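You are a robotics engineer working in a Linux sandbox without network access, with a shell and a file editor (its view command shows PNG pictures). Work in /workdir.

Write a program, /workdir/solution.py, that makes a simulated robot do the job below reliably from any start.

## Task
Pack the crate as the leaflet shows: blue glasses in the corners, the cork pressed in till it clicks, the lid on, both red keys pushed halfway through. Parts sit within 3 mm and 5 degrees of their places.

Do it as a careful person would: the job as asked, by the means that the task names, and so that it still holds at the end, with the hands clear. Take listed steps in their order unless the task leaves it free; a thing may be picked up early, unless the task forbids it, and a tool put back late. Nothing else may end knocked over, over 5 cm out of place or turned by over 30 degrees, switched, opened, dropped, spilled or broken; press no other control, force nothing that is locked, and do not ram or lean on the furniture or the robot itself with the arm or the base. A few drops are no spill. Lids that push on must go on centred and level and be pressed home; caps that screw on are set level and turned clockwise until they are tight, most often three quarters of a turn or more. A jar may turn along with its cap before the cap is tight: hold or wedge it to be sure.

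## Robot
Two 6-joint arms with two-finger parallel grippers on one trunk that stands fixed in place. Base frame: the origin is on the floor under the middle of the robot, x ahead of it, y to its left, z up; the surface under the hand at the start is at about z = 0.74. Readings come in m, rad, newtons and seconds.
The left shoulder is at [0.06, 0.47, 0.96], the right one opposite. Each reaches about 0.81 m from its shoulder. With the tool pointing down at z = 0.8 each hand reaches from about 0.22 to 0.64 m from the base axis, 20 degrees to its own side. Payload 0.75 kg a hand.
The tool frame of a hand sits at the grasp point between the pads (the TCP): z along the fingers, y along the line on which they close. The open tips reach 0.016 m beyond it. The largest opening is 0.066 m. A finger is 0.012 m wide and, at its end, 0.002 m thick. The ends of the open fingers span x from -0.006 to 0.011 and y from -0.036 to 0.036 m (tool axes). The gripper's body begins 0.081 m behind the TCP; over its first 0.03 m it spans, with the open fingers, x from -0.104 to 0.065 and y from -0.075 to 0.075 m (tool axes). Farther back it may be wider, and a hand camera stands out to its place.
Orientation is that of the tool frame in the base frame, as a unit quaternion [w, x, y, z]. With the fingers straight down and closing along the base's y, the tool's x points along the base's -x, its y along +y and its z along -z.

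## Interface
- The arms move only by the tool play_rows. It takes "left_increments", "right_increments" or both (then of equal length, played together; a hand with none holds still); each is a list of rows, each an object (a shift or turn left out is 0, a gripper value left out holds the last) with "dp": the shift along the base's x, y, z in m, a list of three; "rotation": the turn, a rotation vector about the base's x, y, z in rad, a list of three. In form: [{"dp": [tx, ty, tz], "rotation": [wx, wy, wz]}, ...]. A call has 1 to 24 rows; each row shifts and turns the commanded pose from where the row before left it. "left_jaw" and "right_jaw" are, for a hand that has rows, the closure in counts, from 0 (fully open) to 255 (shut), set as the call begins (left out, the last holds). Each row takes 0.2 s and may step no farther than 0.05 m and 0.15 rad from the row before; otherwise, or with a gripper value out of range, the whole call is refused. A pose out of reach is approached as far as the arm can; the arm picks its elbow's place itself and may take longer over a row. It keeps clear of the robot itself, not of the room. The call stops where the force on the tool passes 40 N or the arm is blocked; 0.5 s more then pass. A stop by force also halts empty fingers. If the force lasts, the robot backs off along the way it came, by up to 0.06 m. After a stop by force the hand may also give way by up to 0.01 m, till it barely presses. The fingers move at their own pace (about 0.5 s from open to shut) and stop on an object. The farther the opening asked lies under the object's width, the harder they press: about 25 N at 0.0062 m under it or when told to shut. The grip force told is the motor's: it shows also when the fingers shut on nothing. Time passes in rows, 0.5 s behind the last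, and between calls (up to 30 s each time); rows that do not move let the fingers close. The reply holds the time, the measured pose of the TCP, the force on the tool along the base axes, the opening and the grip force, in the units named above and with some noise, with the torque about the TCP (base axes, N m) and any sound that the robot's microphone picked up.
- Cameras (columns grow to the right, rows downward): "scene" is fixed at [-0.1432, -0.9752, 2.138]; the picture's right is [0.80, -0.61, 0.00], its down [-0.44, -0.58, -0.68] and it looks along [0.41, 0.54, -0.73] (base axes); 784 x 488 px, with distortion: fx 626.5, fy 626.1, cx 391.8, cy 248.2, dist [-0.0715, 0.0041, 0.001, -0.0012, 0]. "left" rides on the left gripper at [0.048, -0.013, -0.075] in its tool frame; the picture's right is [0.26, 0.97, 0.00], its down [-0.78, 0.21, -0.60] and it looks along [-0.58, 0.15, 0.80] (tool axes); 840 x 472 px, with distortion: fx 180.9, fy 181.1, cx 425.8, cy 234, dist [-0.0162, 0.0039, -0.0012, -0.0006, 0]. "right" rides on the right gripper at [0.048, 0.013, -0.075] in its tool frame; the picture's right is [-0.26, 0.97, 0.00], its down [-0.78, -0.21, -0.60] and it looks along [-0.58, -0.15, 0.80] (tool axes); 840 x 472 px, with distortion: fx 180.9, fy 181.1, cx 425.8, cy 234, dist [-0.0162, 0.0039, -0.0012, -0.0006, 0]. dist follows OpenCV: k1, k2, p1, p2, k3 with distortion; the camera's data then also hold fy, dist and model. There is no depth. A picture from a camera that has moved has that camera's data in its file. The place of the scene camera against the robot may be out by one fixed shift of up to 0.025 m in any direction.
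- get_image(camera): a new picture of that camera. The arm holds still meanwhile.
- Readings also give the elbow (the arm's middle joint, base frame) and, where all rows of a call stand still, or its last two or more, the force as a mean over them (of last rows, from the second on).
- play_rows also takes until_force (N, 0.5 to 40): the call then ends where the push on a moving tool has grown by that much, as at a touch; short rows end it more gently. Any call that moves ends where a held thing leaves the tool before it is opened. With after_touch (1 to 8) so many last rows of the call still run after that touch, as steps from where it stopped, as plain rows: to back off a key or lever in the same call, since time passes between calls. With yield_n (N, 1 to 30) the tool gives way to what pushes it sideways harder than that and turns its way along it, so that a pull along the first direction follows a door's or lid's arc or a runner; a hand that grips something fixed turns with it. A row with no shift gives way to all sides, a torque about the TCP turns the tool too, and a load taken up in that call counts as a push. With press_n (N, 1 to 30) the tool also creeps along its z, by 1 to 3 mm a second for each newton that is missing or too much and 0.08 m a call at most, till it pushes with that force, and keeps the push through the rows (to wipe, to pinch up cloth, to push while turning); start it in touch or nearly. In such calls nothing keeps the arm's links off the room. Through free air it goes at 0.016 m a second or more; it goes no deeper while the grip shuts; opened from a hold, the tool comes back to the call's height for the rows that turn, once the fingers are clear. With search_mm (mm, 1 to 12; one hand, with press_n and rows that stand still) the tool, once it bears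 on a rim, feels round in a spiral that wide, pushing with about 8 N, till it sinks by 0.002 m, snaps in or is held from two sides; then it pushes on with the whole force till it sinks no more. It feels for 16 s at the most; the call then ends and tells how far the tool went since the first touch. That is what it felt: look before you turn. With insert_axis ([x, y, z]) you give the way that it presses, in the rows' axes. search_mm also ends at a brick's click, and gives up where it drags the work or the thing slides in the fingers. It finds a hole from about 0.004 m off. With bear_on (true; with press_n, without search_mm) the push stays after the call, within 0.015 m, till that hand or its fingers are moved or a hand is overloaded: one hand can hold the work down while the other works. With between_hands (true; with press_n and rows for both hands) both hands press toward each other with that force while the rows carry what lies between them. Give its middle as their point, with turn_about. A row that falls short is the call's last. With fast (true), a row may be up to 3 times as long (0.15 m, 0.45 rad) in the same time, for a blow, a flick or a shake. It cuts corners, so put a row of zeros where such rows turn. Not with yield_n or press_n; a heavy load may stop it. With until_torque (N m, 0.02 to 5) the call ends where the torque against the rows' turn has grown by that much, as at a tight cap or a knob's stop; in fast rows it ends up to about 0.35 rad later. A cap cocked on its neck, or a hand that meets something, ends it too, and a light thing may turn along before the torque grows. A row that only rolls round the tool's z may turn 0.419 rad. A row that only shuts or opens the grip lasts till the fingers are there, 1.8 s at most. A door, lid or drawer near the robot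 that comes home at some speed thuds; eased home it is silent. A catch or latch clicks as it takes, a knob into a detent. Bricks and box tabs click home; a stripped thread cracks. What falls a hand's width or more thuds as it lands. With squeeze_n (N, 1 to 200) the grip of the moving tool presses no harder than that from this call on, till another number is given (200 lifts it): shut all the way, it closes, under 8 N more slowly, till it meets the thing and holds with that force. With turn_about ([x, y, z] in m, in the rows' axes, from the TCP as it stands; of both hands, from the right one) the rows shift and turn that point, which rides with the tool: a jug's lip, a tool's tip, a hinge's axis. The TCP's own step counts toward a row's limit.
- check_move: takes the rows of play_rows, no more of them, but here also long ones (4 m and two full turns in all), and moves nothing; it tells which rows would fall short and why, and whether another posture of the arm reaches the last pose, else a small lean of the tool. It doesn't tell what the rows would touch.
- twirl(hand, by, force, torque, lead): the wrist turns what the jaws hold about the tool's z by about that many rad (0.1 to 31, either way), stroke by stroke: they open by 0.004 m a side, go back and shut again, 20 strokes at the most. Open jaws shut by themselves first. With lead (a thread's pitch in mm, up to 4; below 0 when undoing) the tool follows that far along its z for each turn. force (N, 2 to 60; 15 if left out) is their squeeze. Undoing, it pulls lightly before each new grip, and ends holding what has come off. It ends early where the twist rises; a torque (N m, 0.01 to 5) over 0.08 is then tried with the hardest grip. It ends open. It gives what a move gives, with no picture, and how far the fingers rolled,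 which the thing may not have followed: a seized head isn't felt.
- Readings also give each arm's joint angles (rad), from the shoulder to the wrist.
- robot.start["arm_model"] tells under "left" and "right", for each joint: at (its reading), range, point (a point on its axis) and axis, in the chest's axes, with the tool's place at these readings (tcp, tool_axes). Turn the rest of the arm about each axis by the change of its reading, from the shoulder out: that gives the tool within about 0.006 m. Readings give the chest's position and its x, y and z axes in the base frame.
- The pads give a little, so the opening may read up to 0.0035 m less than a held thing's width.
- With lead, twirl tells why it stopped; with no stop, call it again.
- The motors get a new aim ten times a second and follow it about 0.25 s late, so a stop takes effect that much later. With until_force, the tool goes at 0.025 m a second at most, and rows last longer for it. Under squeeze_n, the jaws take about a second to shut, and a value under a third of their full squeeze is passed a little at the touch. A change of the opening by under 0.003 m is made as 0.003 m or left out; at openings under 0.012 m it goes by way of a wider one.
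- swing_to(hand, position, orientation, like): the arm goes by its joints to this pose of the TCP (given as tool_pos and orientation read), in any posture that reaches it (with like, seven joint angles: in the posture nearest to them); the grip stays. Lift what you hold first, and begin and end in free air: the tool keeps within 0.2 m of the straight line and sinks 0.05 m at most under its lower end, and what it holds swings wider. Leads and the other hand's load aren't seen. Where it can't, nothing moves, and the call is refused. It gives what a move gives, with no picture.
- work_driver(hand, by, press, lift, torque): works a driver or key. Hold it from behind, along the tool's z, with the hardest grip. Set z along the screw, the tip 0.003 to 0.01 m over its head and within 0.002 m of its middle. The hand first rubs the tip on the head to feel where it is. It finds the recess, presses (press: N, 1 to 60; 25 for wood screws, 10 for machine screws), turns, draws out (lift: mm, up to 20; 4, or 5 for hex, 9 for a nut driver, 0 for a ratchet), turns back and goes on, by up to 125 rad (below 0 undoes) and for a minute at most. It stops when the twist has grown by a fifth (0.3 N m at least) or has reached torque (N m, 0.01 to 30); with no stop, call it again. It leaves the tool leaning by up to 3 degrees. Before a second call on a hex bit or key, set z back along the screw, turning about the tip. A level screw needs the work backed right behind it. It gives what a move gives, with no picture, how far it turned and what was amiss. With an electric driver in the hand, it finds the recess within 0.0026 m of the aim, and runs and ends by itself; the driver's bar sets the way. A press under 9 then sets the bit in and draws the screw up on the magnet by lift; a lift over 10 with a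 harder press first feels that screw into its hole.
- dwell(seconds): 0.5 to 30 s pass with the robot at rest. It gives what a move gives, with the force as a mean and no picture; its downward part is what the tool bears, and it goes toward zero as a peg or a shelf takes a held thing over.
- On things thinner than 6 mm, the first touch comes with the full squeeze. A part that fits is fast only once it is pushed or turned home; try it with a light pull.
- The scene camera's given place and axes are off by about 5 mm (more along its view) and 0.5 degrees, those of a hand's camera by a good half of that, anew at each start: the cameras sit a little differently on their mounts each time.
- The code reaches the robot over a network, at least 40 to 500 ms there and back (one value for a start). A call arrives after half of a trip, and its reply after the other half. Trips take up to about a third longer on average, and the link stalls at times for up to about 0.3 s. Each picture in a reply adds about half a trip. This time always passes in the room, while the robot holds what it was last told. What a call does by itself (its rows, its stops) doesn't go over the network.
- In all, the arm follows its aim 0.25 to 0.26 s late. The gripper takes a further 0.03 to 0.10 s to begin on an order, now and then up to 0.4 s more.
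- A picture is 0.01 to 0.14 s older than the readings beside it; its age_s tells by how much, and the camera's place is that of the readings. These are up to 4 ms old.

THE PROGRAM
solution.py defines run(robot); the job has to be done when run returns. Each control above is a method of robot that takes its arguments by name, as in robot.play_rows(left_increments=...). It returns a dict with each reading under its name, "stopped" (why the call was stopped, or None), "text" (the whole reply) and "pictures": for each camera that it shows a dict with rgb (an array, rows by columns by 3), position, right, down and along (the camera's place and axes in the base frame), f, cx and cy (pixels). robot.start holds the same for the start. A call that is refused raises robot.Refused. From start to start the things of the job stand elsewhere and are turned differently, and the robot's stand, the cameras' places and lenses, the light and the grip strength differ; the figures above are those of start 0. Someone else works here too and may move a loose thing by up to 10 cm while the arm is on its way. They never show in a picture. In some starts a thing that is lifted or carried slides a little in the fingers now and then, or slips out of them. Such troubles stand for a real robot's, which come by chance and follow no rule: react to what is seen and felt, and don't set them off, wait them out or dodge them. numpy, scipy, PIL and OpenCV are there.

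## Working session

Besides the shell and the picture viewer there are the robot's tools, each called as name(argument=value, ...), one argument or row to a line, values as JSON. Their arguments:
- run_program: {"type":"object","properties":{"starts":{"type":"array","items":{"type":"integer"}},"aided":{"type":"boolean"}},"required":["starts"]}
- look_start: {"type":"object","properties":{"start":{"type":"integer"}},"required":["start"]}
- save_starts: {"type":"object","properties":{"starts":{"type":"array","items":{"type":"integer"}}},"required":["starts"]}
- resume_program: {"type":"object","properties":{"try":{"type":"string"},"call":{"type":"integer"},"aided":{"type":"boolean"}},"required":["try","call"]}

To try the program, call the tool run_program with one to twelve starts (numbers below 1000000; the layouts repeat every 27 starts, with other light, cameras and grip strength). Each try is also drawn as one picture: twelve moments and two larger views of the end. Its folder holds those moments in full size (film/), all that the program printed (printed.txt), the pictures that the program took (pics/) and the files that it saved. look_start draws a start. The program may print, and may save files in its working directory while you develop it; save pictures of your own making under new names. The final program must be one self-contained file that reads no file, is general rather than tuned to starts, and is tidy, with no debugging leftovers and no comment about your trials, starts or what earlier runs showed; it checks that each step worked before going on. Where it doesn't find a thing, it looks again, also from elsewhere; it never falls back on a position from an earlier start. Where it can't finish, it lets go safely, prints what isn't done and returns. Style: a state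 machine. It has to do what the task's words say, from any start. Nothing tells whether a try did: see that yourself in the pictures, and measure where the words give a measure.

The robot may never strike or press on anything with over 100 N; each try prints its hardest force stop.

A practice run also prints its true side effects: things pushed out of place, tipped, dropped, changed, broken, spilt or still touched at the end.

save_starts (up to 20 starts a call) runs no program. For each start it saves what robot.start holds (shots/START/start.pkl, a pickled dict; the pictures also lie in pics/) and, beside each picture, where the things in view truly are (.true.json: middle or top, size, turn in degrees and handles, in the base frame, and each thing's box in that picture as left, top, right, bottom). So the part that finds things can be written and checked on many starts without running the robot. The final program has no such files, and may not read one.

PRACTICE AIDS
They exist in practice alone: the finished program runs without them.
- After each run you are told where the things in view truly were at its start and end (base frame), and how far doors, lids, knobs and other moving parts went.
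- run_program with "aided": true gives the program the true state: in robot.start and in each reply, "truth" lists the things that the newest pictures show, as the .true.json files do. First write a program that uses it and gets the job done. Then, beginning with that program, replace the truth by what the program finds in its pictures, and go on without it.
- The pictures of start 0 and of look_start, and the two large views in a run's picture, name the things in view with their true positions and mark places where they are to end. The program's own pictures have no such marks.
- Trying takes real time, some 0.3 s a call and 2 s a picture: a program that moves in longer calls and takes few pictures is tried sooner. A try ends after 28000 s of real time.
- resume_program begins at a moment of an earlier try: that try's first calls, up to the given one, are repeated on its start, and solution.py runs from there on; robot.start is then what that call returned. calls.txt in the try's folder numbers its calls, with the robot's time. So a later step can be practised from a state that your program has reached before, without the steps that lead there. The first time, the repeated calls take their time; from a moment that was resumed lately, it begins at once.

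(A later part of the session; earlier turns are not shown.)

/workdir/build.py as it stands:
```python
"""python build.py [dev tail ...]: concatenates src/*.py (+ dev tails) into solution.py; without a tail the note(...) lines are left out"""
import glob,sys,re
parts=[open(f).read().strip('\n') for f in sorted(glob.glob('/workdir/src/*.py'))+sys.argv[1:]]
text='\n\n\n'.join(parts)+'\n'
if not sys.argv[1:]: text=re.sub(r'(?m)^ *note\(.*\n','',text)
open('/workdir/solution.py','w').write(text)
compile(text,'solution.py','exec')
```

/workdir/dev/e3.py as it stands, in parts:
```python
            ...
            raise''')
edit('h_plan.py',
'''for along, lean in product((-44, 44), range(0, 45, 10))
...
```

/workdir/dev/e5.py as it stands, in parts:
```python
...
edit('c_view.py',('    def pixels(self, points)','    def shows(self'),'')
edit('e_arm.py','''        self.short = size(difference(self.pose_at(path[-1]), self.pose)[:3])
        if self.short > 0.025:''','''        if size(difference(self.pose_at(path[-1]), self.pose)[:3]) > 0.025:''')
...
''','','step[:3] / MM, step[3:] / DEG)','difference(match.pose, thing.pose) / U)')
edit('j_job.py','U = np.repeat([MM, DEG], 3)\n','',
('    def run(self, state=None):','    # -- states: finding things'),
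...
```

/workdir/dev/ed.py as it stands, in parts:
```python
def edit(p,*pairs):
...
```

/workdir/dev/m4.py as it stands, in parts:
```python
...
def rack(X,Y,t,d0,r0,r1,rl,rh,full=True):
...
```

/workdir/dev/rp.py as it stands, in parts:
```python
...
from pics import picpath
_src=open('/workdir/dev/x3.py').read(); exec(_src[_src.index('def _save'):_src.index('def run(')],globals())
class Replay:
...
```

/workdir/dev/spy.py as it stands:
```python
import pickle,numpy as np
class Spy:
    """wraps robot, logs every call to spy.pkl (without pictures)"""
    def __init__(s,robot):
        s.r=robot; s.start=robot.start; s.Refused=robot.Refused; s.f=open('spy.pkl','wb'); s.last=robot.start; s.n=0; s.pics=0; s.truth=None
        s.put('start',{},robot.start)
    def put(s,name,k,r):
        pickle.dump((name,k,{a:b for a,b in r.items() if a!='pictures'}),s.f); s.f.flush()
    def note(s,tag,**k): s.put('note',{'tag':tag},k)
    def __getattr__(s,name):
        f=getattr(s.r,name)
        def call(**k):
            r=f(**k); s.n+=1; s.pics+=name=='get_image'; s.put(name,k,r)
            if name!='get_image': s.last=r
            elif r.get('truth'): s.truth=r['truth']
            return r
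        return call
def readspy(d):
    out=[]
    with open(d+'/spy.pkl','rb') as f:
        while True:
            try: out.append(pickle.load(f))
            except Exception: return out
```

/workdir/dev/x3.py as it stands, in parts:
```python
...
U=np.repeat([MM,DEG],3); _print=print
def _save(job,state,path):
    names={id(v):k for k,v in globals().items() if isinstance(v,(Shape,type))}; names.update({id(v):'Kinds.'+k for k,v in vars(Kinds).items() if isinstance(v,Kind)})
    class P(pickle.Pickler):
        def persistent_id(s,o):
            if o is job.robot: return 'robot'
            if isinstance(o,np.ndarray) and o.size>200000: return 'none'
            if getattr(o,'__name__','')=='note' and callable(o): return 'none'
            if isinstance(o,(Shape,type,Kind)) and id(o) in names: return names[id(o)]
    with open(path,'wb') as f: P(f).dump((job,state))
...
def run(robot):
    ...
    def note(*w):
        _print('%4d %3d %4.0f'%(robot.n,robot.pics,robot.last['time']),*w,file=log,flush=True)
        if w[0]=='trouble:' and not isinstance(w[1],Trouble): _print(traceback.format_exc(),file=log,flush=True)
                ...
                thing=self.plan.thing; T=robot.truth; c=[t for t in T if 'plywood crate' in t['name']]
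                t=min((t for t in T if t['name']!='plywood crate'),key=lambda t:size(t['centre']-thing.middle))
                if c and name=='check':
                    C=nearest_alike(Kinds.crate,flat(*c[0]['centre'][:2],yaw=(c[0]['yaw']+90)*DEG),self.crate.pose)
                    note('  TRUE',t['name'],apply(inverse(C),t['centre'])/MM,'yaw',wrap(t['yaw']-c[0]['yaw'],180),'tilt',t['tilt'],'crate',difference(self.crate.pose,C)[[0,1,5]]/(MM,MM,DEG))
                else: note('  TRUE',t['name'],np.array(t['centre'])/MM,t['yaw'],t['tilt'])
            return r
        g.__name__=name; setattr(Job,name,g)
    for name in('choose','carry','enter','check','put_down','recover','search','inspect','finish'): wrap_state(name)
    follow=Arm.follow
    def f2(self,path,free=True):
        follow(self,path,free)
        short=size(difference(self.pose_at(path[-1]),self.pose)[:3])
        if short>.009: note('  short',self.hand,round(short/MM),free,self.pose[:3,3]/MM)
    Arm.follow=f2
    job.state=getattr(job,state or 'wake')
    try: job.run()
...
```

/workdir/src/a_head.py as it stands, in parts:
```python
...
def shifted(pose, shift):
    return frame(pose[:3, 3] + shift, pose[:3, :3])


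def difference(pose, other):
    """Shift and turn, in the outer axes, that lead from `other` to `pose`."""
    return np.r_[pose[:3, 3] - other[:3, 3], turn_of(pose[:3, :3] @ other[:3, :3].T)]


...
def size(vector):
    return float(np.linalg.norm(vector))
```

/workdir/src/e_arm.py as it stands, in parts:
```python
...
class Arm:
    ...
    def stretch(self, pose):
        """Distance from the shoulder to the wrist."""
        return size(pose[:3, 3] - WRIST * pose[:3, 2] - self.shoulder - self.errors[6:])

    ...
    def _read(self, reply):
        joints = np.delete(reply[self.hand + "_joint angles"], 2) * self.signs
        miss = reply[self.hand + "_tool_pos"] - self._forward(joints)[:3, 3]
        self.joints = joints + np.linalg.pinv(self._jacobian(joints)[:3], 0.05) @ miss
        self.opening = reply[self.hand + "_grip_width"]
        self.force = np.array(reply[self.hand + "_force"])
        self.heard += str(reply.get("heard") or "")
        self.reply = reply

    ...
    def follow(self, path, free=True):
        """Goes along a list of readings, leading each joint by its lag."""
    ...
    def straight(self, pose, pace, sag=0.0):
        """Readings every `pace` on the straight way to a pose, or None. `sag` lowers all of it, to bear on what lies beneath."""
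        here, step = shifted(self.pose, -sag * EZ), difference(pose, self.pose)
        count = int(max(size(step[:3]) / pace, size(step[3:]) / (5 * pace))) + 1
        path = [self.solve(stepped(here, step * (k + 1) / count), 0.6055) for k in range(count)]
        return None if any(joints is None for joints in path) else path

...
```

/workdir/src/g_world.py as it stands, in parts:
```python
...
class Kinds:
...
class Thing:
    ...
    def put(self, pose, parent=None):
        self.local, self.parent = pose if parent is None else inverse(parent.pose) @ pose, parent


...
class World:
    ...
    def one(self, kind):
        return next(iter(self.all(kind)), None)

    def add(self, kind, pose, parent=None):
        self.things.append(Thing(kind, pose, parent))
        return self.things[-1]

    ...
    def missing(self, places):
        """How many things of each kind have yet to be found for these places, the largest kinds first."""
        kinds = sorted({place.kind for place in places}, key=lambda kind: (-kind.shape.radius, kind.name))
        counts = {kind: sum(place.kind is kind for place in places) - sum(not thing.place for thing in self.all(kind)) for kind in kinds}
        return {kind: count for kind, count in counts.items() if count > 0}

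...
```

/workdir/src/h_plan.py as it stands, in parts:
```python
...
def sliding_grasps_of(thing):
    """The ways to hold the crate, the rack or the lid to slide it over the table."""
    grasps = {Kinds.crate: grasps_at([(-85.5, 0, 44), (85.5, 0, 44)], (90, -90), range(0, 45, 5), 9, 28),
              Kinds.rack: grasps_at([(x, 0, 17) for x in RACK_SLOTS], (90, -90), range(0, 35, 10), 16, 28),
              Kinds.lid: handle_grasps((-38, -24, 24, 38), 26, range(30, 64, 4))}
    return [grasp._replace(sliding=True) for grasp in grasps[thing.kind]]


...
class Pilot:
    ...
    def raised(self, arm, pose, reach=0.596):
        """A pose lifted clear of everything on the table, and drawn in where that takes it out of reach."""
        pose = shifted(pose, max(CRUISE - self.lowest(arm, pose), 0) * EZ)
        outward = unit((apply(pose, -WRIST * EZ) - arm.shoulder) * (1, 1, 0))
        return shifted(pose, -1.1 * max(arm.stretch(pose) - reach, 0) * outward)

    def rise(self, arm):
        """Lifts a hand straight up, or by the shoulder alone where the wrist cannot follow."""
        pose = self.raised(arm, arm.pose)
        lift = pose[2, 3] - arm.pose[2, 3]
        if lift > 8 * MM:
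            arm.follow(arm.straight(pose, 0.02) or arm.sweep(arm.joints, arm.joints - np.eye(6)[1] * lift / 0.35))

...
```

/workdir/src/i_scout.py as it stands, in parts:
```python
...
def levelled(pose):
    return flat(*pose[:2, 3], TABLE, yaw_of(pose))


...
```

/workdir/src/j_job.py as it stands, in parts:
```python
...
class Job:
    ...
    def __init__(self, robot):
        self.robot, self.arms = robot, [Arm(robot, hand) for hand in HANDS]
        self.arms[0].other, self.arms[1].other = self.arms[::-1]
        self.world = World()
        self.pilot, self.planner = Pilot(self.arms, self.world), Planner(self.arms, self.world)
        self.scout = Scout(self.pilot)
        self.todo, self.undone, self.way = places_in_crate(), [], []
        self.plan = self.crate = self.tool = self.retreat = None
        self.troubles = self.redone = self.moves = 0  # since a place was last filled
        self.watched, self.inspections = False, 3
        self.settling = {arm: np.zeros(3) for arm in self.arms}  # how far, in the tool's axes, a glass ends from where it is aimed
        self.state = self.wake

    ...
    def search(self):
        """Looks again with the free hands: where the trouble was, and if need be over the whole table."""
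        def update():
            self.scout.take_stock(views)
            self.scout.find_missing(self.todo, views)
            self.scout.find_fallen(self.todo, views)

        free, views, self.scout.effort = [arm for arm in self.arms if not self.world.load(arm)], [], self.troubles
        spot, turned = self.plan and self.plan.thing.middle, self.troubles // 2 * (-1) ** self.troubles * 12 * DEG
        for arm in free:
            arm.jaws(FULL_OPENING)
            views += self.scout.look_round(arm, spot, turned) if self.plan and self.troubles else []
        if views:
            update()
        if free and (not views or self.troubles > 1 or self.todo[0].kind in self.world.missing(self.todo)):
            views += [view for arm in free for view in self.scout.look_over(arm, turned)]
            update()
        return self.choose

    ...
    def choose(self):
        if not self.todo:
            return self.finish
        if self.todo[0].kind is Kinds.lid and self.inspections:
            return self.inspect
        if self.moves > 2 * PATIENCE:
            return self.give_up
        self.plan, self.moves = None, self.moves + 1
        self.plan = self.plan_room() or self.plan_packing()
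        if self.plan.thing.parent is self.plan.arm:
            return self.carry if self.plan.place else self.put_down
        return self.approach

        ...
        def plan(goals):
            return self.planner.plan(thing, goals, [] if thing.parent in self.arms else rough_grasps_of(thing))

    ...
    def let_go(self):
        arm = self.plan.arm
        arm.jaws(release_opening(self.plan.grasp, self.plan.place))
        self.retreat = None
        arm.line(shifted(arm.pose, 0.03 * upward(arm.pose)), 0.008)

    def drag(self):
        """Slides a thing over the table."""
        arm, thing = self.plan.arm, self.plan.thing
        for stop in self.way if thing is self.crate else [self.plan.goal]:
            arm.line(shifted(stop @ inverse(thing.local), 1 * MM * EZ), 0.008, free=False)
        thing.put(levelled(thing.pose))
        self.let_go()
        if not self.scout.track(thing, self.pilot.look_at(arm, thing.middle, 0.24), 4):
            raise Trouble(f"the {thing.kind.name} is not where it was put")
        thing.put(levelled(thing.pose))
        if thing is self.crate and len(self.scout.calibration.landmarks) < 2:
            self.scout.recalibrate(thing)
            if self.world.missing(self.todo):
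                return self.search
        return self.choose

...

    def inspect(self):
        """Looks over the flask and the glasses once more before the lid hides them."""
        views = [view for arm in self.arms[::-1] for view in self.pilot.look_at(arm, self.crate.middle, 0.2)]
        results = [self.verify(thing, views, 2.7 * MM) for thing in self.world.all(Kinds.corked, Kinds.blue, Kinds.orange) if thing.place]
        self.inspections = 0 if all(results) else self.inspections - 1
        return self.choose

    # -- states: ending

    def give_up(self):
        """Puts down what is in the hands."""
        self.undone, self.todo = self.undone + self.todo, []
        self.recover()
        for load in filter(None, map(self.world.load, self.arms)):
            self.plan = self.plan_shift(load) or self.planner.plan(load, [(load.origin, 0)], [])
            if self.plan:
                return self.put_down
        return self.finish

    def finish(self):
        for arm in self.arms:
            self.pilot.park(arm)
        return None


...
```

```bash
cd /workdir; cat src/g_world.py
```

```text
# ---------------------------------------------------------------- what stands on the table

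WOOD, BROWN = Tint(29, 14, 0.27, 0.12), Tint(19, 18, 0.14, 0.08)
RED, GREEN, BLUE, ORANGE = Tint(3, 11, 0.38, 0.15), Tint(130, 22, 0.3, 0.1), Tint(228, 22, 0.25, 0.15), Tint(22, 14, 0.42, 0.25)


def resting(shape, degrees):
    """The pose in which a shape, tipped about its y axis, touches a level top with its middle over the origin."""
    pose = frame(rotation=about_y(degrees * DEG))
    return shifted(pose, -apply(pose, shape.middle) * (1, 1, 0) - apply(pose, shape.vertices)[:, 2].min() * EZ)


def is_tipped(pose):
    return bool(tilt_of(pose) > 25 * DEG)


def is_inverted(pose):
    return bool(tilt_of(pose) > 155 * DEG)


def nearest_alike(kind, pose, like):
    """Of the poses that fill a place, the one turned most nearly like another."""
    angle = yaw_of(inverse(pose) @ like)
    return pose @ flat(0, 0, 0, angle - wrap(angle, kind.period) if kind.period else angle)


def squared(kind, pose):
    """Of the poses that look the same, one that is upright or tipped about its y axis."""
    if kind.shape is KEY and pose[2, 2] < 0:
        pose = pose @ frame(rotation=about_y(np.pi))
    downward = frame(rotation=about_y(np.pi if is_inverted(pose) else np.pi / 2))
    return nearest_alike(kind, pose, downward) if is_tipped(pose) else pose


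class Kind:
    """A sort of thing. `period` is the turn after which it looks the same, 0 if round; `tips` are the tilts at which it can lie.

    `proof` is the share of its edges that must show for it to count as found, and the share of its tint that it then needs.
    `doubles` are the turns about its middle by which a fit may be wrong and still look nearly right.
    """

    def __init__(self, name, shape, tint, period, tips=(), wobble=0.7 * DEG, proof=(0.44, 0.52), tight=False, doubles=((180, 0, 0),)):
        self.name, self.shape, self.tint, self.period = name, shape, tint, period
        self.wobble, self.proof, self.tight = wobble, proof, tight
        self.spread = np.array([7 * MM, 7 * MM, 2.5 * MM, wobble, wobble, 6 * DEG if period else 0.1 * DEG])
        self.rests = [resting(shape, degrees) for degrees in (0, *tips)]
        self.doubles = [frame(shape.middle, turn(np.array(degrees) * DEG)) @ frame(-shape.middle) for degrees in doubles]

    def tinted(self, match):
        """Whether a match has enough of the tint; the better its edges, the less will do."""
        return match.tint > max(self.proof[1] - 1.3 * (match.support - self.proof[0]), 0.3)

    def guesses(self, pose):
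        return [pose] + [squared(self, pose @ double) for double in self.doubles]


class Kinds:
    crate = Kind("crate", CRATE, WOOD, np.pi, doubles=[(0, 0, 90)])
    rack = Kind("rack", RACK, WOOD, 2 * np.pi, doubles=[(0, 0, 90), (0, 0, 180), (0, 0, -90)])
    stand = Kind("stand", STAND, None, 2 * np.pi)
    tray = Kind("tray", TRAY, None, np.pi)
    leaflet = Kind("leaflet", LEAFLET, None, 2 * np.pi)
    slots_up = Kind("divider with its slots up", SLOTS_UP, None, np.pi, [45, 90], 2 * DEG, (0.63, 0), tight=True)
    slots_down = Kind("divider with its slots down", SLOTS_DOWN, None, np.pi, [45, 90], 2 * DEG, (0.63, 0), tight=True)
    flask = Kind("flask", FLASK, GREEN, 0, [90], 8 * DEG)
    corked = Kind("corked flask", CORKED, GREEN, 0, [90], 4 * DEG)
    cork = Kind("cork", CORK, BROWN, 0, [49, 90], 4 * DEG, (0.63, 0.7))
    blue = Kind("blue glass", GLASS, BLUE, 0, [87.4])
    orange = Kind("orange glass", GLASS, ORANGE, 0, [87.4])
    lid = Kind("lid", LID, WOOD, np.pi, proof=(0.58, 0.4), tight=True, doubles=[(0, 0, 90)])
    key = Kind("key", KEY, RED, np.pi, [90], 7 * DEG, (0.6, 0.8), doubles=[(0, 90, 0)])


Part = namedtuple("Part", "shape pose")


class Thing:
    """One thing, at a pose relative to what carries it: an arm, another thing or the room."""

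    def __init__(self, kind, local, parent=None):
        self.kind, self.shape, self.local, self.parent = kind, kind.shape, local, parent
        self.grasp = self.origin = None  # how and where it was last taken
        self.place = None  # the place in the crate that it fills
        self.astray = False  # whether it was found where it does not belong

    @property
    def pose(self):
        return self.local if self.parent is None else self.parent.pose @ self.local

    @property
    def middle(self):
        return apply(self.pose, self.shape.middle)

    @property
    def tight(self):
        """Whether it sits in the slots of another thing."""
        return self.kind.tight and isinstance(self.parent, Thing) and not self.astray and tilt_of(self.local) < 6 * DEG

    def put(self, pose, parent=None):
        self.local, self.parent = pose if parent is None else inverse(parent.pose) @ pose, parent


def gap(shape, pose, other, other_pose, most):
    """The distance between two shapes, up to `most`."""
    between = inverse(pose) @ other_pose
    if size(apply(between, other.middle) - shape.middle) < shape.radius + other.radius + most:
        for solid, points in ((shape, apply(between, other.wire)), (other, apply(inverse(between), shape.wire))):
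            points = points[((points > solid.low - most) & (points < solid.high + most)).all(1)]
            if len(points):
                most = min(most, solid.distance(points).min())
    return most


def foot(shape, pose):
    """The height of a shape's lowest point."""
    return apply(pose, shape.vertices)[:, 2].min()


def shown(view, shape, pose, others):
    """The share of a shape that a view shows."""
    return view.shows(apply(inverse(view.pose) @ pose, shape.cloud[0]), in_view(view, others)).mean()


def in_view(view, things):
    """Things as shapes with poses in a camera's axes."""
    back = inverse(view.pose)
    return [(thing.shape, back @ thing.pose) for thing in things]


def paleness(view, seen, others):
    """From -1 to 1, whether a cork's plug looks paler than its head, as it should; 0 where one of them is hidden."""
    lights = []
    for part, cover in ((CORK_PLUG, CORK_HEAD), (CORK_HEAD, CORK_PLUG)):
        points = apply(seen, part.cloud[0])
        points = points[view.shows(points, [*others, (cover, seen)])]
        if len(points) < 8:
            return 0.0
        lights.append(view.sample(view.project(points)[None]).mean())
    return np.clip((lights[0] / (lights[1] + 1e-3) - 1.8) / 0.3, -1, 1)


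def novelty(view, shape, seen, others):
    """The share of a shape's edges that a view shows, leaving out those that other shapes account for."""
    trace = Trace(view, shape, seen, others, 3.0)
    if trace.count < 3:
        return 0.0
    trace.search(seen, 2)
    weights = trace.pull(np.zeros(trace.count), 0.8)[1]
    for other, pose in others:
        known = Trace(view, other, pose, others, 2.0) if gap(shape, seen, other, pose, 0.1) < 0.1 else None
        if known and known.count:
            known.locate(pose)
            apart = trace.origin[:, None] - known.origin
            along = (abs((apart * known.normal).sum(2)) < 1.5) & (abs(trace.tangent @ known.tangent.T) > 0.9)
            weights[(along & (np.linalg.norm(apart, axis=2) < 3)).any(1)] = 0
    return weights.sum() / trace.weight.sum()


Match = namedtuple("Match", "pose support tint count views paleness")


def merit(match):
    return match.support * min(match.tint + 0.3, 1) + 0.25 * match.paleness


class Chart(Picture):
    """The table seen from straight above, pieced together from views."""

    CELL, CORNER, CELLS = 3 * MM, np.array([0.15, -0.66]), (250, 440)

    def __init__(self, views, level=TABLE + 16 * MM):
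        self.level, self.places = level, self.CORNER + self.CELL * np.moveaxis(np.indices(self.CELLS), 0, -1)
        points = np.dstack([self.places, np.full(self.CELLS, level)]).reshape(-1, 3)
        colour, total = np.full((len(points), 3), 5e-7), np.full(len(points), 1e-6)
        for view in views:
            seen = apply(inverse(view.pose), points)
            weight = ((view.pose[2, 3] - level) / (seen * seen).sum(1)) ** 4
            good = weight > 0.5
            good[good] = np.concatenate([view.shows(some) for some in np.array_split(seen[good], 8)])
            colour += (weight * good)[:, None] * view.sample(view.project(seen).reshape(*self.CELLS, 2)).reshape(-1, 3)
            total += weight * good
        super().__init__((colour / total[:, None]).reshape(*self.CELLS, 3).astype(np.float32))

    def footprint(self, points, middle, cells):
        """The outline of points, filled, in a picture whose corner lies at `middle` less half its size."""
        image = np.zeros(cells, np.uint8)
        corners = ((points[:, :2] - middle) / self.CELL + np.array(cells) // 2)[:, ::-1]
        cv2.fillConvexPoly(image, cv2.convexHull((corners * 16).round().astype(np.int32)), 255, cv2.LINE_AA, 4)
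        return image.astype(np.float32) / 255

    def seeds(self, kind, rest, taken, count, over=()):
        """Poses at which the chart has the kind's tint and outline: away from the taken things, and over some others."""
        yaws = np.arange(0, np.pi if is_tipped(rest) else kind.period + 1e-9, 10 * DEG)
        free = (np.linalg.norm(abs(self.places) - SHOULDER[:2], axis=2) < 0.7 + 2 * kind.shape.radius).astype(np.float32)
        for thing in (*taken, *over):
            covered = self.footprint(apply(thing.pose, thing.shape.vertices), self.places[self.CELLS[0] // 2, self.CELLS[1] // 2], self.CELLS)
            free *= covered if thing in over else 1 - covered
        stain, grain, scores = self.stain(kind.tint or WOOD) * free, self.grain(0.7) * free[..., None], []
        vivid = 0.4 if kind.tint is BROWN else 1
        for yaw in yaws:
            inner = self.footprint(apply(flat(0, 0, 0, yaw) @ rest, kind.shape.vertices), 0, [2 * int(kind.shape.radius / self.CELL) + 13] * 2)
            outer = cv2.dilate(inner, np.ones((9, 9))) - cv2.dilate(inner, np.ones((3, 3)))
            rim = Picture(np.dstack([inner] * 3)).grain(0.7)
            rim = rim / np.linalg.norm(rim, axis=2).sum()
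            scores.append(cv2.filter2D(stain, -1, vivid * (inner / inner.sum() - 0.6 * vivid * outer / outer.sum()))
                          + sum(cv2.filter2D(grain[..., k], -1, 1.5 * rim[..., k]) for k in range(2)))
        scores, seeds = np.array(scores), []
        while len(seeds) < count and scores.max() > 0.3 * vivid:
            k, row, column = np.unravel_index(scores.argmax(), scores.shape)
            seeds.append(flat(*self.places[row, column], yaw=yaws[k]) @ rest)
            near = np.linalg.norm(self.places - self.places[row, column], axis=2) < 0.8 * kind.shape.radius
            scores[:, near] = 0
        return seeds


class World:
    """The things that have been found."""

    def __init__(self):
        self.things = [Thing(Kinds.stand, flat(0, 0))]
        self.lost = {}  # for each kind, where one of its things was last had

    def all(self, *kinds):
        return [thing for thing in self.things if thing.kind in kinds]

    def one(self, kind):
        return next(iter(self.all(kind)), None)

    def add(self, kind, pose, parent=None):
        self.things.append(Thing(kind, pose, parent))
        return self.things[-1]

    def forget(self, thing):
        thing.put(thing.pose)
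        self.lost[thing.kind] = thing.pose
        self.things.remove(thing)

    def apart_from(self, *things):
        return [thing for thing in self.things if thing not in things]

    def load(self, arm):
        return next((thing for thing in self.things if thing.parent is arm), None)

    def missing(self, places):
        """How many things of each kind have yet to be found for these places, the largest kinds first."""
        kinds = sorted({place.kind for place in places}, key=lambda kind: (-kind.shape.radius, kind.name))
        counts = {kind: sum(place.kind is kind for place in places) - sum(not thing.place for thing in self.all(kind)) for kind in kinds}
        return {kind: count for kind, count in counts.items() if count > 0}

    def under(self, point):
        """The crate or the rack, if a point lies over it."""
        return next((base for base in self.all(Kinds.crate, Kinds.rack) if (abs(apply(inverse(base.pose), point)[:2]) < base.shape.high[:2]).all()), None)

    def ground(self, point):
        """The height at which a thing comes to rest when it falls at a point."""
        base = self.under(point)
        return TABLE + (0 if base is None else BOARD if base.kind is Kinds.rack else WALL_TOP) * MM

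    def whole(self, thing, without=None):
        """A thing and those that sit tightly in it, and a kind for what they make together."""
        group = [thing] + [other for other in self.things if other.parent is thing and other.tight and other is not without]
        kind = copy(thing.kind)
        if group[1:]:
            kind.shape = joined([(thing.shape, np.eye(4))] + [(other.shape, other.local) for other in group[1:]])
        return group, kind

    def match(self, kind, pose, views, spread, others, most=4):
        """Fits a thing near a pose to the views that show it best."""
        centre = frame(apply(pose, kind.shape.middle))
        sights = []
        for view in views:
            back, share = inverse(view.pose), shown(view, kind.shape, pose, others)
            if share > 0.15:
                sight = view, kind.shape, back @ centre, inverse(centre) @ pose, in_view(view, others)
                sights.append((share / size(centre[:3, 3] - view.pose[:3, 3]) ** 2, sight))
        sights = [sight for _, sight in sorted(sights, key=lambda entry: -entry[0])[:most]]
        if not sights:
            return Match(pose, 0.0, 0.0, 0, [], 0.0)
        fit = refit(sights, 1.5 * spread, hunt(sights, spread, kind.tint, 300)[[0, 6]], (4, 2.5, 2))
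        pose = centre @ nudge(fit.x) @ inverse(centre) @ pose
        tint, sights = 1.0, [(view, outer @ nudge(fit.x) @ inner, around) for view, _, outer, inner, around in sights]
        if kind.tint:
            patches = [(Patch(view, kind.shape, kind.tint, seen, around), seen) for view, seen, around in sights]
            tint = np.average([patch.means(seen[None])[0][0] for patch, seen in patches], weights=[patch.share + 1e-6 for patch, _ in patches])
        pale = paleness(*sights[0]) if kind.shape is CORK and tilt_of(pose) > 135 * DEG else 0.0
        return Match(pose, fit.support, tint, fit.count, [view for view, _, _ in sights], pale)

    def tumbled(self, thing, views, spread, others):
        """Matches of a small round thing about where it is, in every way that it can come to rest."""
        kind, level, ground = thing.kind, foot(thing.shape, thing.pose), self.ground(thing.middle)
        spot = *thing.middle[:2], ground if abs(level - ground) < 6 * MM else level
        tilt = (8 if self.under(thing.middle) is self.one(Kinds.crate) else 2) * DEG
        lying = [flat(*spot, yaw) @ rest for rest in kind.rests[1:] for yaw in np.arange(8) * np.pi / 4]
        wide = np.r_[spread[:3], tilt, tilt, 12 * DEG]
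        matches = sorted((self.match(kind, pose, views, wide, others) for pose in lying), key=merit)
        matches = [self.match(kind, match.pose, views, wide / 2, others) for match in matches[-3:]]
        return matches + [self.match(kind, pose, views, np.r_[wide[:5], 0.1 * DEG], others) for pose in kind.guesses(flat(*spot))]

    def dropped(self, kind, views):
        """Matches of a divider under where it was lost; it keeps about its heading as it falls."""
        pose, matches, spread = self.lost[kind], [], np.array([12 * MM, 12 * MM, 5 * MM, 8 * DEG, 8 * DEG, 8 * DEG])
        below = flat(*apply(pose, kind.shape.middle)[:2], 0, np.arctan2(-pose[0, 1], pose[1, 1]))
        for across, degrees in product(np.arange(-48, 49, 16) * MM, (0, 35, -35, 65, -65, 90, -90, 115, -115)):
            spot = below @ frame((across, 0, 0))
            level = self.ground(spot[:3, 3])
            level -= 0.02 * (level > TABLE + 0.03 and abs(degrees) < 45)
            matches.append(self.match(kind, shifted(spot, level * EZ) @ resting(kind.shape, degrees), views, spread, self.things))
        matches = sorted(matches, key=lambda match: match.support + self.evidence(kind, match))[-6:]
        for factor in (0.8, 0.4):
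            matches = [max(match, self.match(kind, match.pose, views, factor * spread, self.things), key=merit) for match in matches]
        return matches

    def evidence(self, kind, match):
        """The share of a match's edges that show and are not those of known things; 0 if it floats or cuts into something."""
        space = min([foot(kind.shape, match.pose) - TABLE] + [gap(kind.shape, match.pose, other.shape, other.pose, 0.02) for other in self.things])
        if not (match.views and -6 * MM < space < 10 * MM):
            return 0.0
        return np.mean([novelty(view, kind.shape, inverse(view.pose) @ match.pose, in_view(view, self.things)) for view in match.views[:2]])

    def candidates(self, kind, chart, views, count, others, rough=False):
        """Matches of an upright kind apart from other things, best first. Rough views are uncalibrated, and used singly."""
        big, most, matches = kind.shape.radius > 0.05, 1 if rough else 4, []
        taken = [thing for thing in others if (big or thing.kind not in (Kinds.rack, Kinds.tray)) and not isinstance(thing.parent, Arm)]
        spread = kind.spread + rough * np.array([6 * MM, 6 * MM, 5 * MM, 2.5 * DEG, 2.5 * DEG, 0])
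        for seed in chart.seeds(kind, kind.rests[0], taken, count) if kind.tint else ():
            seed[2, 3] += TRAY_FLOOR * MM * (kind.shape is GLASS) + BOARD * MM * (not big and bool(self.under(seed[:3, 3])))
            matches += [self.match(kind, guess, views, spread, others, most) for guess in (kind.guesses(seed) if kind.period else [seed])]
        for factor in (1, 0.5) if matches and big else ():
            matches += [self.match(kind, guess, views, factor * spread, others, most) for guess in kind.guesses(max(matches, key=merit).pose)]
        return sorted(matches, key=merit, reverse=True)

    def fallen(self, kind, chart, views, count):
        """Matches of a kind that lies anyhow, at about the chart's level, and shows well."""
        ground, matches = chart.level - 16 * MM, []
        taken = [thing for thing in self.things if thing.kind is kind or foot(thing.shape, thing.pose) < chart.level < thing.middle[2] - 4 * MM]
        for rest in kind.rests:
            for seed in chart.seeds(kind, rest, taken, count, self.all(Kinds.crate) if ground > TABLE + MM else ()):
                seed[2, 3] += ground - TABLE + 4 * MM
                for guess in [seed, seed @ inverse(rest) @ flat(0, 0, 0, np.pi) @ rest] if is_tipped(rest) else kind.guesses(seed):
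                    match = self.match(kind, guess, views, np.repeat([8 * MM, 12 * DEG], 3), self.things)
                    matches.append(self.match(kind, match.pose, views, np.repeat([3 * MM, 4 * DEG], 3), self.things))
        return [match for match in matches if match.count > 90 and match.tint > 0.7
                and max(shown(view, kind.shape, match.pose, self.things) for view in match.views) > 0.6]
```

```bash
cd /workdir/dev; grep -n "take rack\|trouble\|track rack" ../runs/023_start186/log.txt | cut -c1-160; cat > q3.py <<'E'
import sys,glob,numpy as np
from spy import readspy
for d in sorted(sum((glob.glob('/workdir/runs/%s_*'%a) for a in sys.argv[1:]),[])):
    log=open(d+'/log.txt').read()
    if 'take rack' not in log: continue
    P=[]
    for name,k,r in readspy(d):
        for t in r.get('truth') or []:
            if t['name']=='divider stand' and (not P or np.hypot(*(np.array(t['centre'][:2])-P[-1]))>.003): P.append(np.array(t['centre'][:2]))
    print(d[14:],log.count('take rack'),[tuple(p) for p in np.round(P,3).tolist()], 'total %.3f'%np.hypot(*(P[-1]-P[0])))
E
python q3.py 019 020 021 022 023
```

```text
53: 120  31  255   track rack 0.8 tint 0.83 651 [-1.1 1.0 -0.9 -0.3 -0.1 -0.3]
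54: 122  32  257   track rack 0.78 tint 0.7 1386 [-0.0 0.2 0.6 0.4 0.1 0.1]
68: 157  41  312   track rack 0.8 tint 0.89 671 [-0.7 0.4 -0.6 -0.1 -0.1 -0.1]
69: 159  42  315   track rack 0.78 tint 0.8 1389 [-0.2 -0.1 0.4 0.2 0.1 0.1]
83: 195  51  371   track rack 0.82 tint 0.98 552 [-1.5 -0.9 -0.7 -0.2 -0.2 -0.2]
84: 197  52  373   track rack 0.79 tint 0.95 1270 [-0.0 0.5 0.3 -0.0 -0.0 0.0]
97: 229  60  419 take rack left 2.3 [589.2 254.2 750.6] lean 0 stretch 0.558 to [561.9 245.5 739.2]
98: 237  61  437   track rack 0.84 tint 0.87 505 [-2.4 0.2 -0.3 -0.0 -0.0 -0.2]
99: 239  62  440   track rack 0.82 tint 0.81 1110 [0.0 0.2 0.4 0.1 0.1 0.1]
101: 249  63  456   track rack 0.83 tint 0.98 443 [-0.5 -0.1 -1.3 -0.0 -0.0 -0.0]
102: 249  63  456 take rack left 2.1 [562.1 246.3 751.3] lean 0 stretch 0.537 to [534.4 238.4 740.0]
103: 252  64  462   track rack 0.83 tint 0.86 508 [0.4 -0.0 -1.1 -0.2 -0.3 -0.1]
104: 254  65  464   track rack 0.82 tint 0.8 1119 [0.1 0.5 0.3 0.1 0.0 0.0]
106: 265  66  482   track rack 0.84 tint 0.96 452 [0.1 -0.8 -1.2 -0.1 -0.1 0.1]
108: 269  67  489   track rack 0.75 tint 1.0 500 [0.2 0.2 -1.1 -0.3 -0.3 0.1]
109: 271  68  491   track rack 0.74 tint 1.0 1207 [-0.2 0.3 0.2 0.1 0.1 -0.1]
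124: 306  77  550 trouble: the flask is not where it was
125: 314  79  562   track rack 0.84 tint 1.0 626 [-1.5 -0.6 -1.0 0.1 0.0 -0.2]
  File "/workdir/dev/q3.py", line 10, in <module>
    print(d[14:],log.count('take rack'),[tuple(p) for p in np.round(P,3).tolist()], 'total %.3f'%np.hypot(*(P[-1]-P[0])))
                                                                                                            ~^^^^
IndexError: list index out of range
```

```bash
cd /workdir/runs; for d in 019_* 02[0-3]_*; do n=$(grep -c "take rack" $d/log.txt); [ $n -gt 0 ] && { echo "$d $n"; grep "take rack" $d/log.txt | cut -c14-130; }; done; grep -c "take lid" 019_*/log.txt 02[0-3]_*/log.txt | grep -v ":1$"
```

```text
019_start64 2
 take rack left 0.0 [573.1 202.0 750.4] lean 10 stretch 0.552 to [553.7 212.2 739.0]
 take rack left 0.0 [552.7 211.6 751.3] lean 0 stretch 0.547 to [533.2 221.8 740.0]
019_start67 2
 take rack left 1.0 [587.1 256.5 752.4] lean 0 stretch 0.555 to [563.8 257.4 741.1]
 take rack left 1.1 [564.3 256.4 751.3] lean 0 stretch 0.535 to [544.1 265.0 740.0]
019_start78 2
 take rack left 1.0 [592.5 255.1 751.1] lean 10 stretch 0.549 to [569.1 255.9 739.8]
 take rack left 1.0 [567.8 257.4 751.3] lean 0 stretch 0.538 to [544.5 258.5 740.0]
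019_start87 3
 take rack left 0.0 [594.6 260.3 749.9] lean 10 stretch 0.56 to [574.1 268.3 738.5]
 take rack left 1.0 [575.2 269.1 750.3] lean 1 stretch 0.551 to [561.5 294.2 739.0]
 take rack left 1.3 [560.1 294.2 751.3] lean 0 stretch 0.529 to [539.4 301.5 740.0]
020_start112 1
 take rack left 0.0 [545.9 288.2 752.8] lean 0 stretch 0.511 to [525.4 295.9 741.4]
023_start186 2
 take rack left 2.3 [589.2 254.2 750.6] lean 0 stretch 0.558 to [561.9 245.5 739.2]
 take rack left 2.1 [562.1 246.3 751.3] lean 0 stretch 0.537 to [534.4 238.4 740.0]
019_start54/log.txt:2
019_start71/log.txt:0
019_start84/log.txt:3
020_start112/log.txt:2
021_start133/log.txt:2
022_start170/log.txt:0
022_start171/log.txt:0
022_start172/log.txt:0
022_start173/log.txt:0
022_start174/log.txt:0
022_start175/log.txt:0
022_start176/log.txt:0
022_start177/log.txt:2
022_start178/log.txt:0
022_start179/log.txt:2
```

```bash
cd /workdir/dev; cat > e1.py <<'E'
from ed import edit
edit('j_job.py',
'''        self.watched, self.inspections = False, 3
''','''        self.watched, self.inspections = False, 3
        self.drawn = np.zeros(3)  # how far the rack has been slid
''',
'''        if free and (not views or self.troubles > 1 or self.todo[0].kind in self.world.missing(self.todo)):
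''','''        lacking = self.todo and self.todo[0].kind in self.world.missing(self.todo)
        if free and (not views or self.troubles > 1 or lacking):
''',
'''        if not self.todo:
            return self.finish
''','''        if not self.todo:
            return self.finish if self.undone else self.tidy
''',
'''        thing.put(levelled(thing.pose))
        self.let_go()
''','''        thing.put(levelled(thing.pose))
        if thing.kind is Kinds.rack:
            self.drawn += difference(thing.pose, thing.origin)[:3] * (1, 1, 0)
        self.let_go()
''',
'''    # -- states: ending

''','''    # -- states: ending

    def tidy(self):
        """Slides the rack back if it has been drawn far from where it stood."""
        rack, self.plan, self.moves = self.world.one(Kinds.rack), None, self.moves + 1
        if size(self.drawn) > 0.035 and self.moves <= 3:
            goals = [(shifted(rack.pose, -share * self.drawn), 5 * (1 - share)) for share in (1, 0.75, 0.5)]
            self.plan = self.planner.plan(rack, goals, sliding_grasps_of(rack))
        return self.approach if self.plan else self.finish

''')
edit('h_plan.py',
'''        """Lifts a hand straight up, or by the shoulder alone where the wrist cannot follow."""
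        pose = self.raised(arm, arm.pose)
''','''        """Lifts a hand straight up, or by the shoulder alone where the wrist cannot follow; slowly where it reaches far."""
        pose, pace = self.raised(arm, arm.pose), 0.01 if arm.stretch(arm.pose) > 0.55 else 0.02
''',
'arm.straight(pose, 0.02) or','arm.straight(pose, pace) or')
edit('e_arm.py','''        self.force = np.array(reply[self.hand + "_force"])
''','')
E
python e1.py; python - <<'E'
s=open('/workdir/dev/x3.py').read()
if 'Arm.force' not in s:
    s=s.replace("def _save(job","Arm.force=property(lambda s:np.array(s.reply[s.hand+'_force']))\ndef _save(job",1)
    s=s.replace("'inspect','finish')","'inspect','tidy','finish')")
    open('/workdir/dev/x3.py','w').write(s)
E
cd ..; python build.py; python dev/unused.py | tail -5; cat dev/rp.py | head -50
```

```text
once: ['numpy']
outline {'eye'}
undefined set()
attrs never read set()
2254 lines; >120: 125 >140: 31
"""replay: job,robot=resume('013_start5',283,'check')"""
from lib import *
import lib; lib.note=lambda *w:print(*w) if os.environ.get('V') else 0
from pics import picpath
_src=open('/workdir/dev/x3.py').read(); exec(_src[_src.index('def _save'):_src.index('def run(')],globals())
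class Replay:
    class Refused(Exception): pass
    def __init__(s,d,n):
        s.d=d; s.L=readspy(d); s.first=int(open(d+'/log.txt').read(4)) if 0 else 0; s.n=n; s.truth=None
        s.off=len(open(d+'/calls.txt').read().strip().split('\n'))-(len(s.L)-1)
        s.start={**s.L[0][2],'pictures':{h:s.pic(f'{d}/pics/000_{h}') for h in HANDS if os.path.exists(f'{d}/pics/000_{h}.png')}}
    def pic(s,p):
        d=json.load(open(p+'.json')); d['rgb']=cv2.imread(p+'.png')[:,:,::-1].copy(); return d
    def __getattr__(s,name):
        if name.startswith('_'): raise AttributeError(name)
        def call(**k):
            s.n+=1; i=s.n-s.off
            if i>=len(s.L): raise StopIteration('end of record')
            nm,kk,r=s.L[i]
            if nm!=name: raise StopIteration(f'diverged at {s.n}: {name} vs {nm}')
            if name=='get_image':
                s.pics=sum(x[0]=='get_image' for x in s.L[:i+1]); r={**r,'pictures':{k['camera']:s.pic(picpath(s.d,s.pics)[:-4])}}; s.truth=r.get('truth')
            return r
        return call
def resume(run,n,state):
    d='/workdir/runs/'+run; robot=Replay(d,n); job,st=_load(f'{d}/ck/{n}_{state}.pkl',robot); globals()['note']=(lambda *w:print(robot.n,*w)) if os.environ.get('V') else (lambda *w:0); return job,robot
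def cks(run,state): return sorted(int(os.path.basename(p).split('_')[0]) for p in glob.glob(f'/workdir/runs/{run}/ck/*_{state}.pkl'))
_resume=resume; _look=Arm.look
def _legacy(self):
    if not hasattr(self,'told_mount'): return _look(self)
    view = View(self.robot.get_image(camera=self.hand)["pictures"][self.hand])
    crept = difference(view.pose @ inverse(self.told_mount), self._forward(self.joints))
    self.joints = self.joints + np.linalg.pinv(self._jacobian(self.joints), 0.01) @ crept
    self.view = self.place_view(view, self.joints, self.opening)
    return view
Arm.look=_legacy
def resume(run,n,state):
    job,robot=_resume(run,n,state); job.arms[0].other,job.arms[1].other=job.arms[::-1]; return job,robot
Scout.effort=0
```

```bash
cd /workdir/dev; cat > wrap.py <<'E'
"""rewraps lines over 120 columns in src/ (AST-preserving); prints what it cannot do"""
import tokenize,io,glob,ast,sys
W=120
PRI={'for':0,'if':1,'else':1.5,'or':1,'and':1.2,',':2,'+':3,'-':3.2,'|':3,'&':3,'@':4,'*':4,'/':4}
def once(src,skip):
    lines=src.split('\n'); toks=list(tokenize.generate_tokens(io.StringIO(src).readline))
    for n,l in enumerate(lines,1):
        if len(l)<=W or l.strip().startswith('note(') or l in skip: continue
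        stack=[]; cands=[]; prev=None; infor=0
        for t in toks:
            if t.start[0]>n: break
            if t.start[0]==n and stack and prev is not None and prev.end[0]==n:
                col=stack[-1][0]; kind=None
                if prev.string==',' and prev.type==tokenize.OP and not stack[-1][1]: kind=','
                elif t.string in PRI and t.string!=',' and t.type in(tokenize.OP,tokenize.NAME) and prev.end[1]<t.start[1] and prev.string not in(',','=','in','else','if','and','or'): kind=t.string
                if kind:
                    a=l[:t.start[1]].rstrip(); b=' '*col+l[t.start[1]:]
                    if len(a)<=W and len(b)<=W and len(b)<len(l): cands.append((len(stack)*2.5+PRI[kind]+abs(len(a)-max(len(b),85))/60+col/50,a,b))
            if t.type==tokenize.OP and t.string in '([{': stack.append([t.end[1],0])
            elif t.type==tokenize.OP and t.string in ')]}': stack.pop()
            elif stack and t.string=='for': stack[-1][1]=1
            elif stack and t.string=='in': stack[-1][1]=0
            if t.type not in(tokenize.NL,tokenize.COMMENT): prev=t
        if cands:
            _,a,b=min(cands); lines[n-1:n]=[a,b]; print(a+'\n'+b+'\n'); return '\n'.join(lines)
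        skip.add(l)
    return None
left=[]
for f in sorted(glob.glob('/workdir/src/*.py')):
    src=old=open(f).read(); skip=set()
    while True:
        new=once(src,skip)
        if new is None: break
        src=new
    assert ast.dump(ast.parse(src))==ast.dump(ast.parse(old))
    if sys.argv[1:]: open(f,'w').write(src)
    left+=[(f[13:],l) for l in src.split('\n') if l in skip]
print('---- left'); [print(f,l) for f,l in left]
E
python wrap.py > /tmp/wrap.txt; grep -c "" /tmp/wrap.txt; sed -n '/---- left/,$p' /tmp/wrap.txt
```

```text
340
---- left
e_arm.py         """Readings every `pace` on the straight way to a pose, or None. `sag` lowers all of it, to bear on what lies beneath."""
e_arm.py         """Comes down onto a pose in small steps, unless held up, while the wrist takes out the sideways miss at a point of the tool."""
g_world.py     """A sort of thing. `period` is the turn after which it looks the same, 0 if round; `tips` are the tilts at which it can lie.
g_world.py     `proof` is the share of its edges that must show for it to count as found, and the share of its tint that it then needs.
g_world.py         """Poses at which the chart has the kind's tint and outline: away from the taken things, and over some others."""
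g_world.py         """The share of a match's edges that show and are not those of known things; 0 if it floats or cuts into something."""
g_world.py         """Matches of an upright kind apart from other things, best first. Rough views are uncalibrated, and used singly."""
h_plan.py     """The ways to hold a thing from above however it lies; they serve to move it somewhere handier, or to turn it over."""
h_plan.py         """The best plan, or None. `goals` are pairs of a pose and its own cost. A held thing is taken over only with the grasps given."""
h_plan.py         """Lifts a hand straight up, or by the shoulder alone where the wrist cannot follow; slowly where it reaches far."""
i_scout.py         """Measures both arms' errors against the crate, and enters the crate, the rack and the leaflet. Gives the views."""
i_scout.py         """Enters things of a kind where the matches are convincing, as long as the places lack some. Less will do at a hinted pose."""
i_scout.py         """Checks the things that the views should show; forgets those that have gone, and finds the crate and the rack anew."""
i_scout.py             hints = [crate.pose @ places[0].pose] * (places[0].kind is kind) + [rack.pose @ slot for other, slot in RACKED if other is kind]
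i_scout.py         """Fits a thing and the crate at once. Gives the crate's pose as the first view has it, or None if the thing does not show."""
j_job.py         """Goals at free spots. The thing comes to rest as in the first pose, also from the others; `outlook` plans what follows."""
j_job.py         """A plan to put a thing at a free spot: upright and handy for a place if that can be done, else on its side and handy for that.
j_job.py             if self.to_go() < size(entry) - depth + 4 * MM and size(difference(thing.local, before)[3:]) < (1.5 if upright else 6) * DEG:
```

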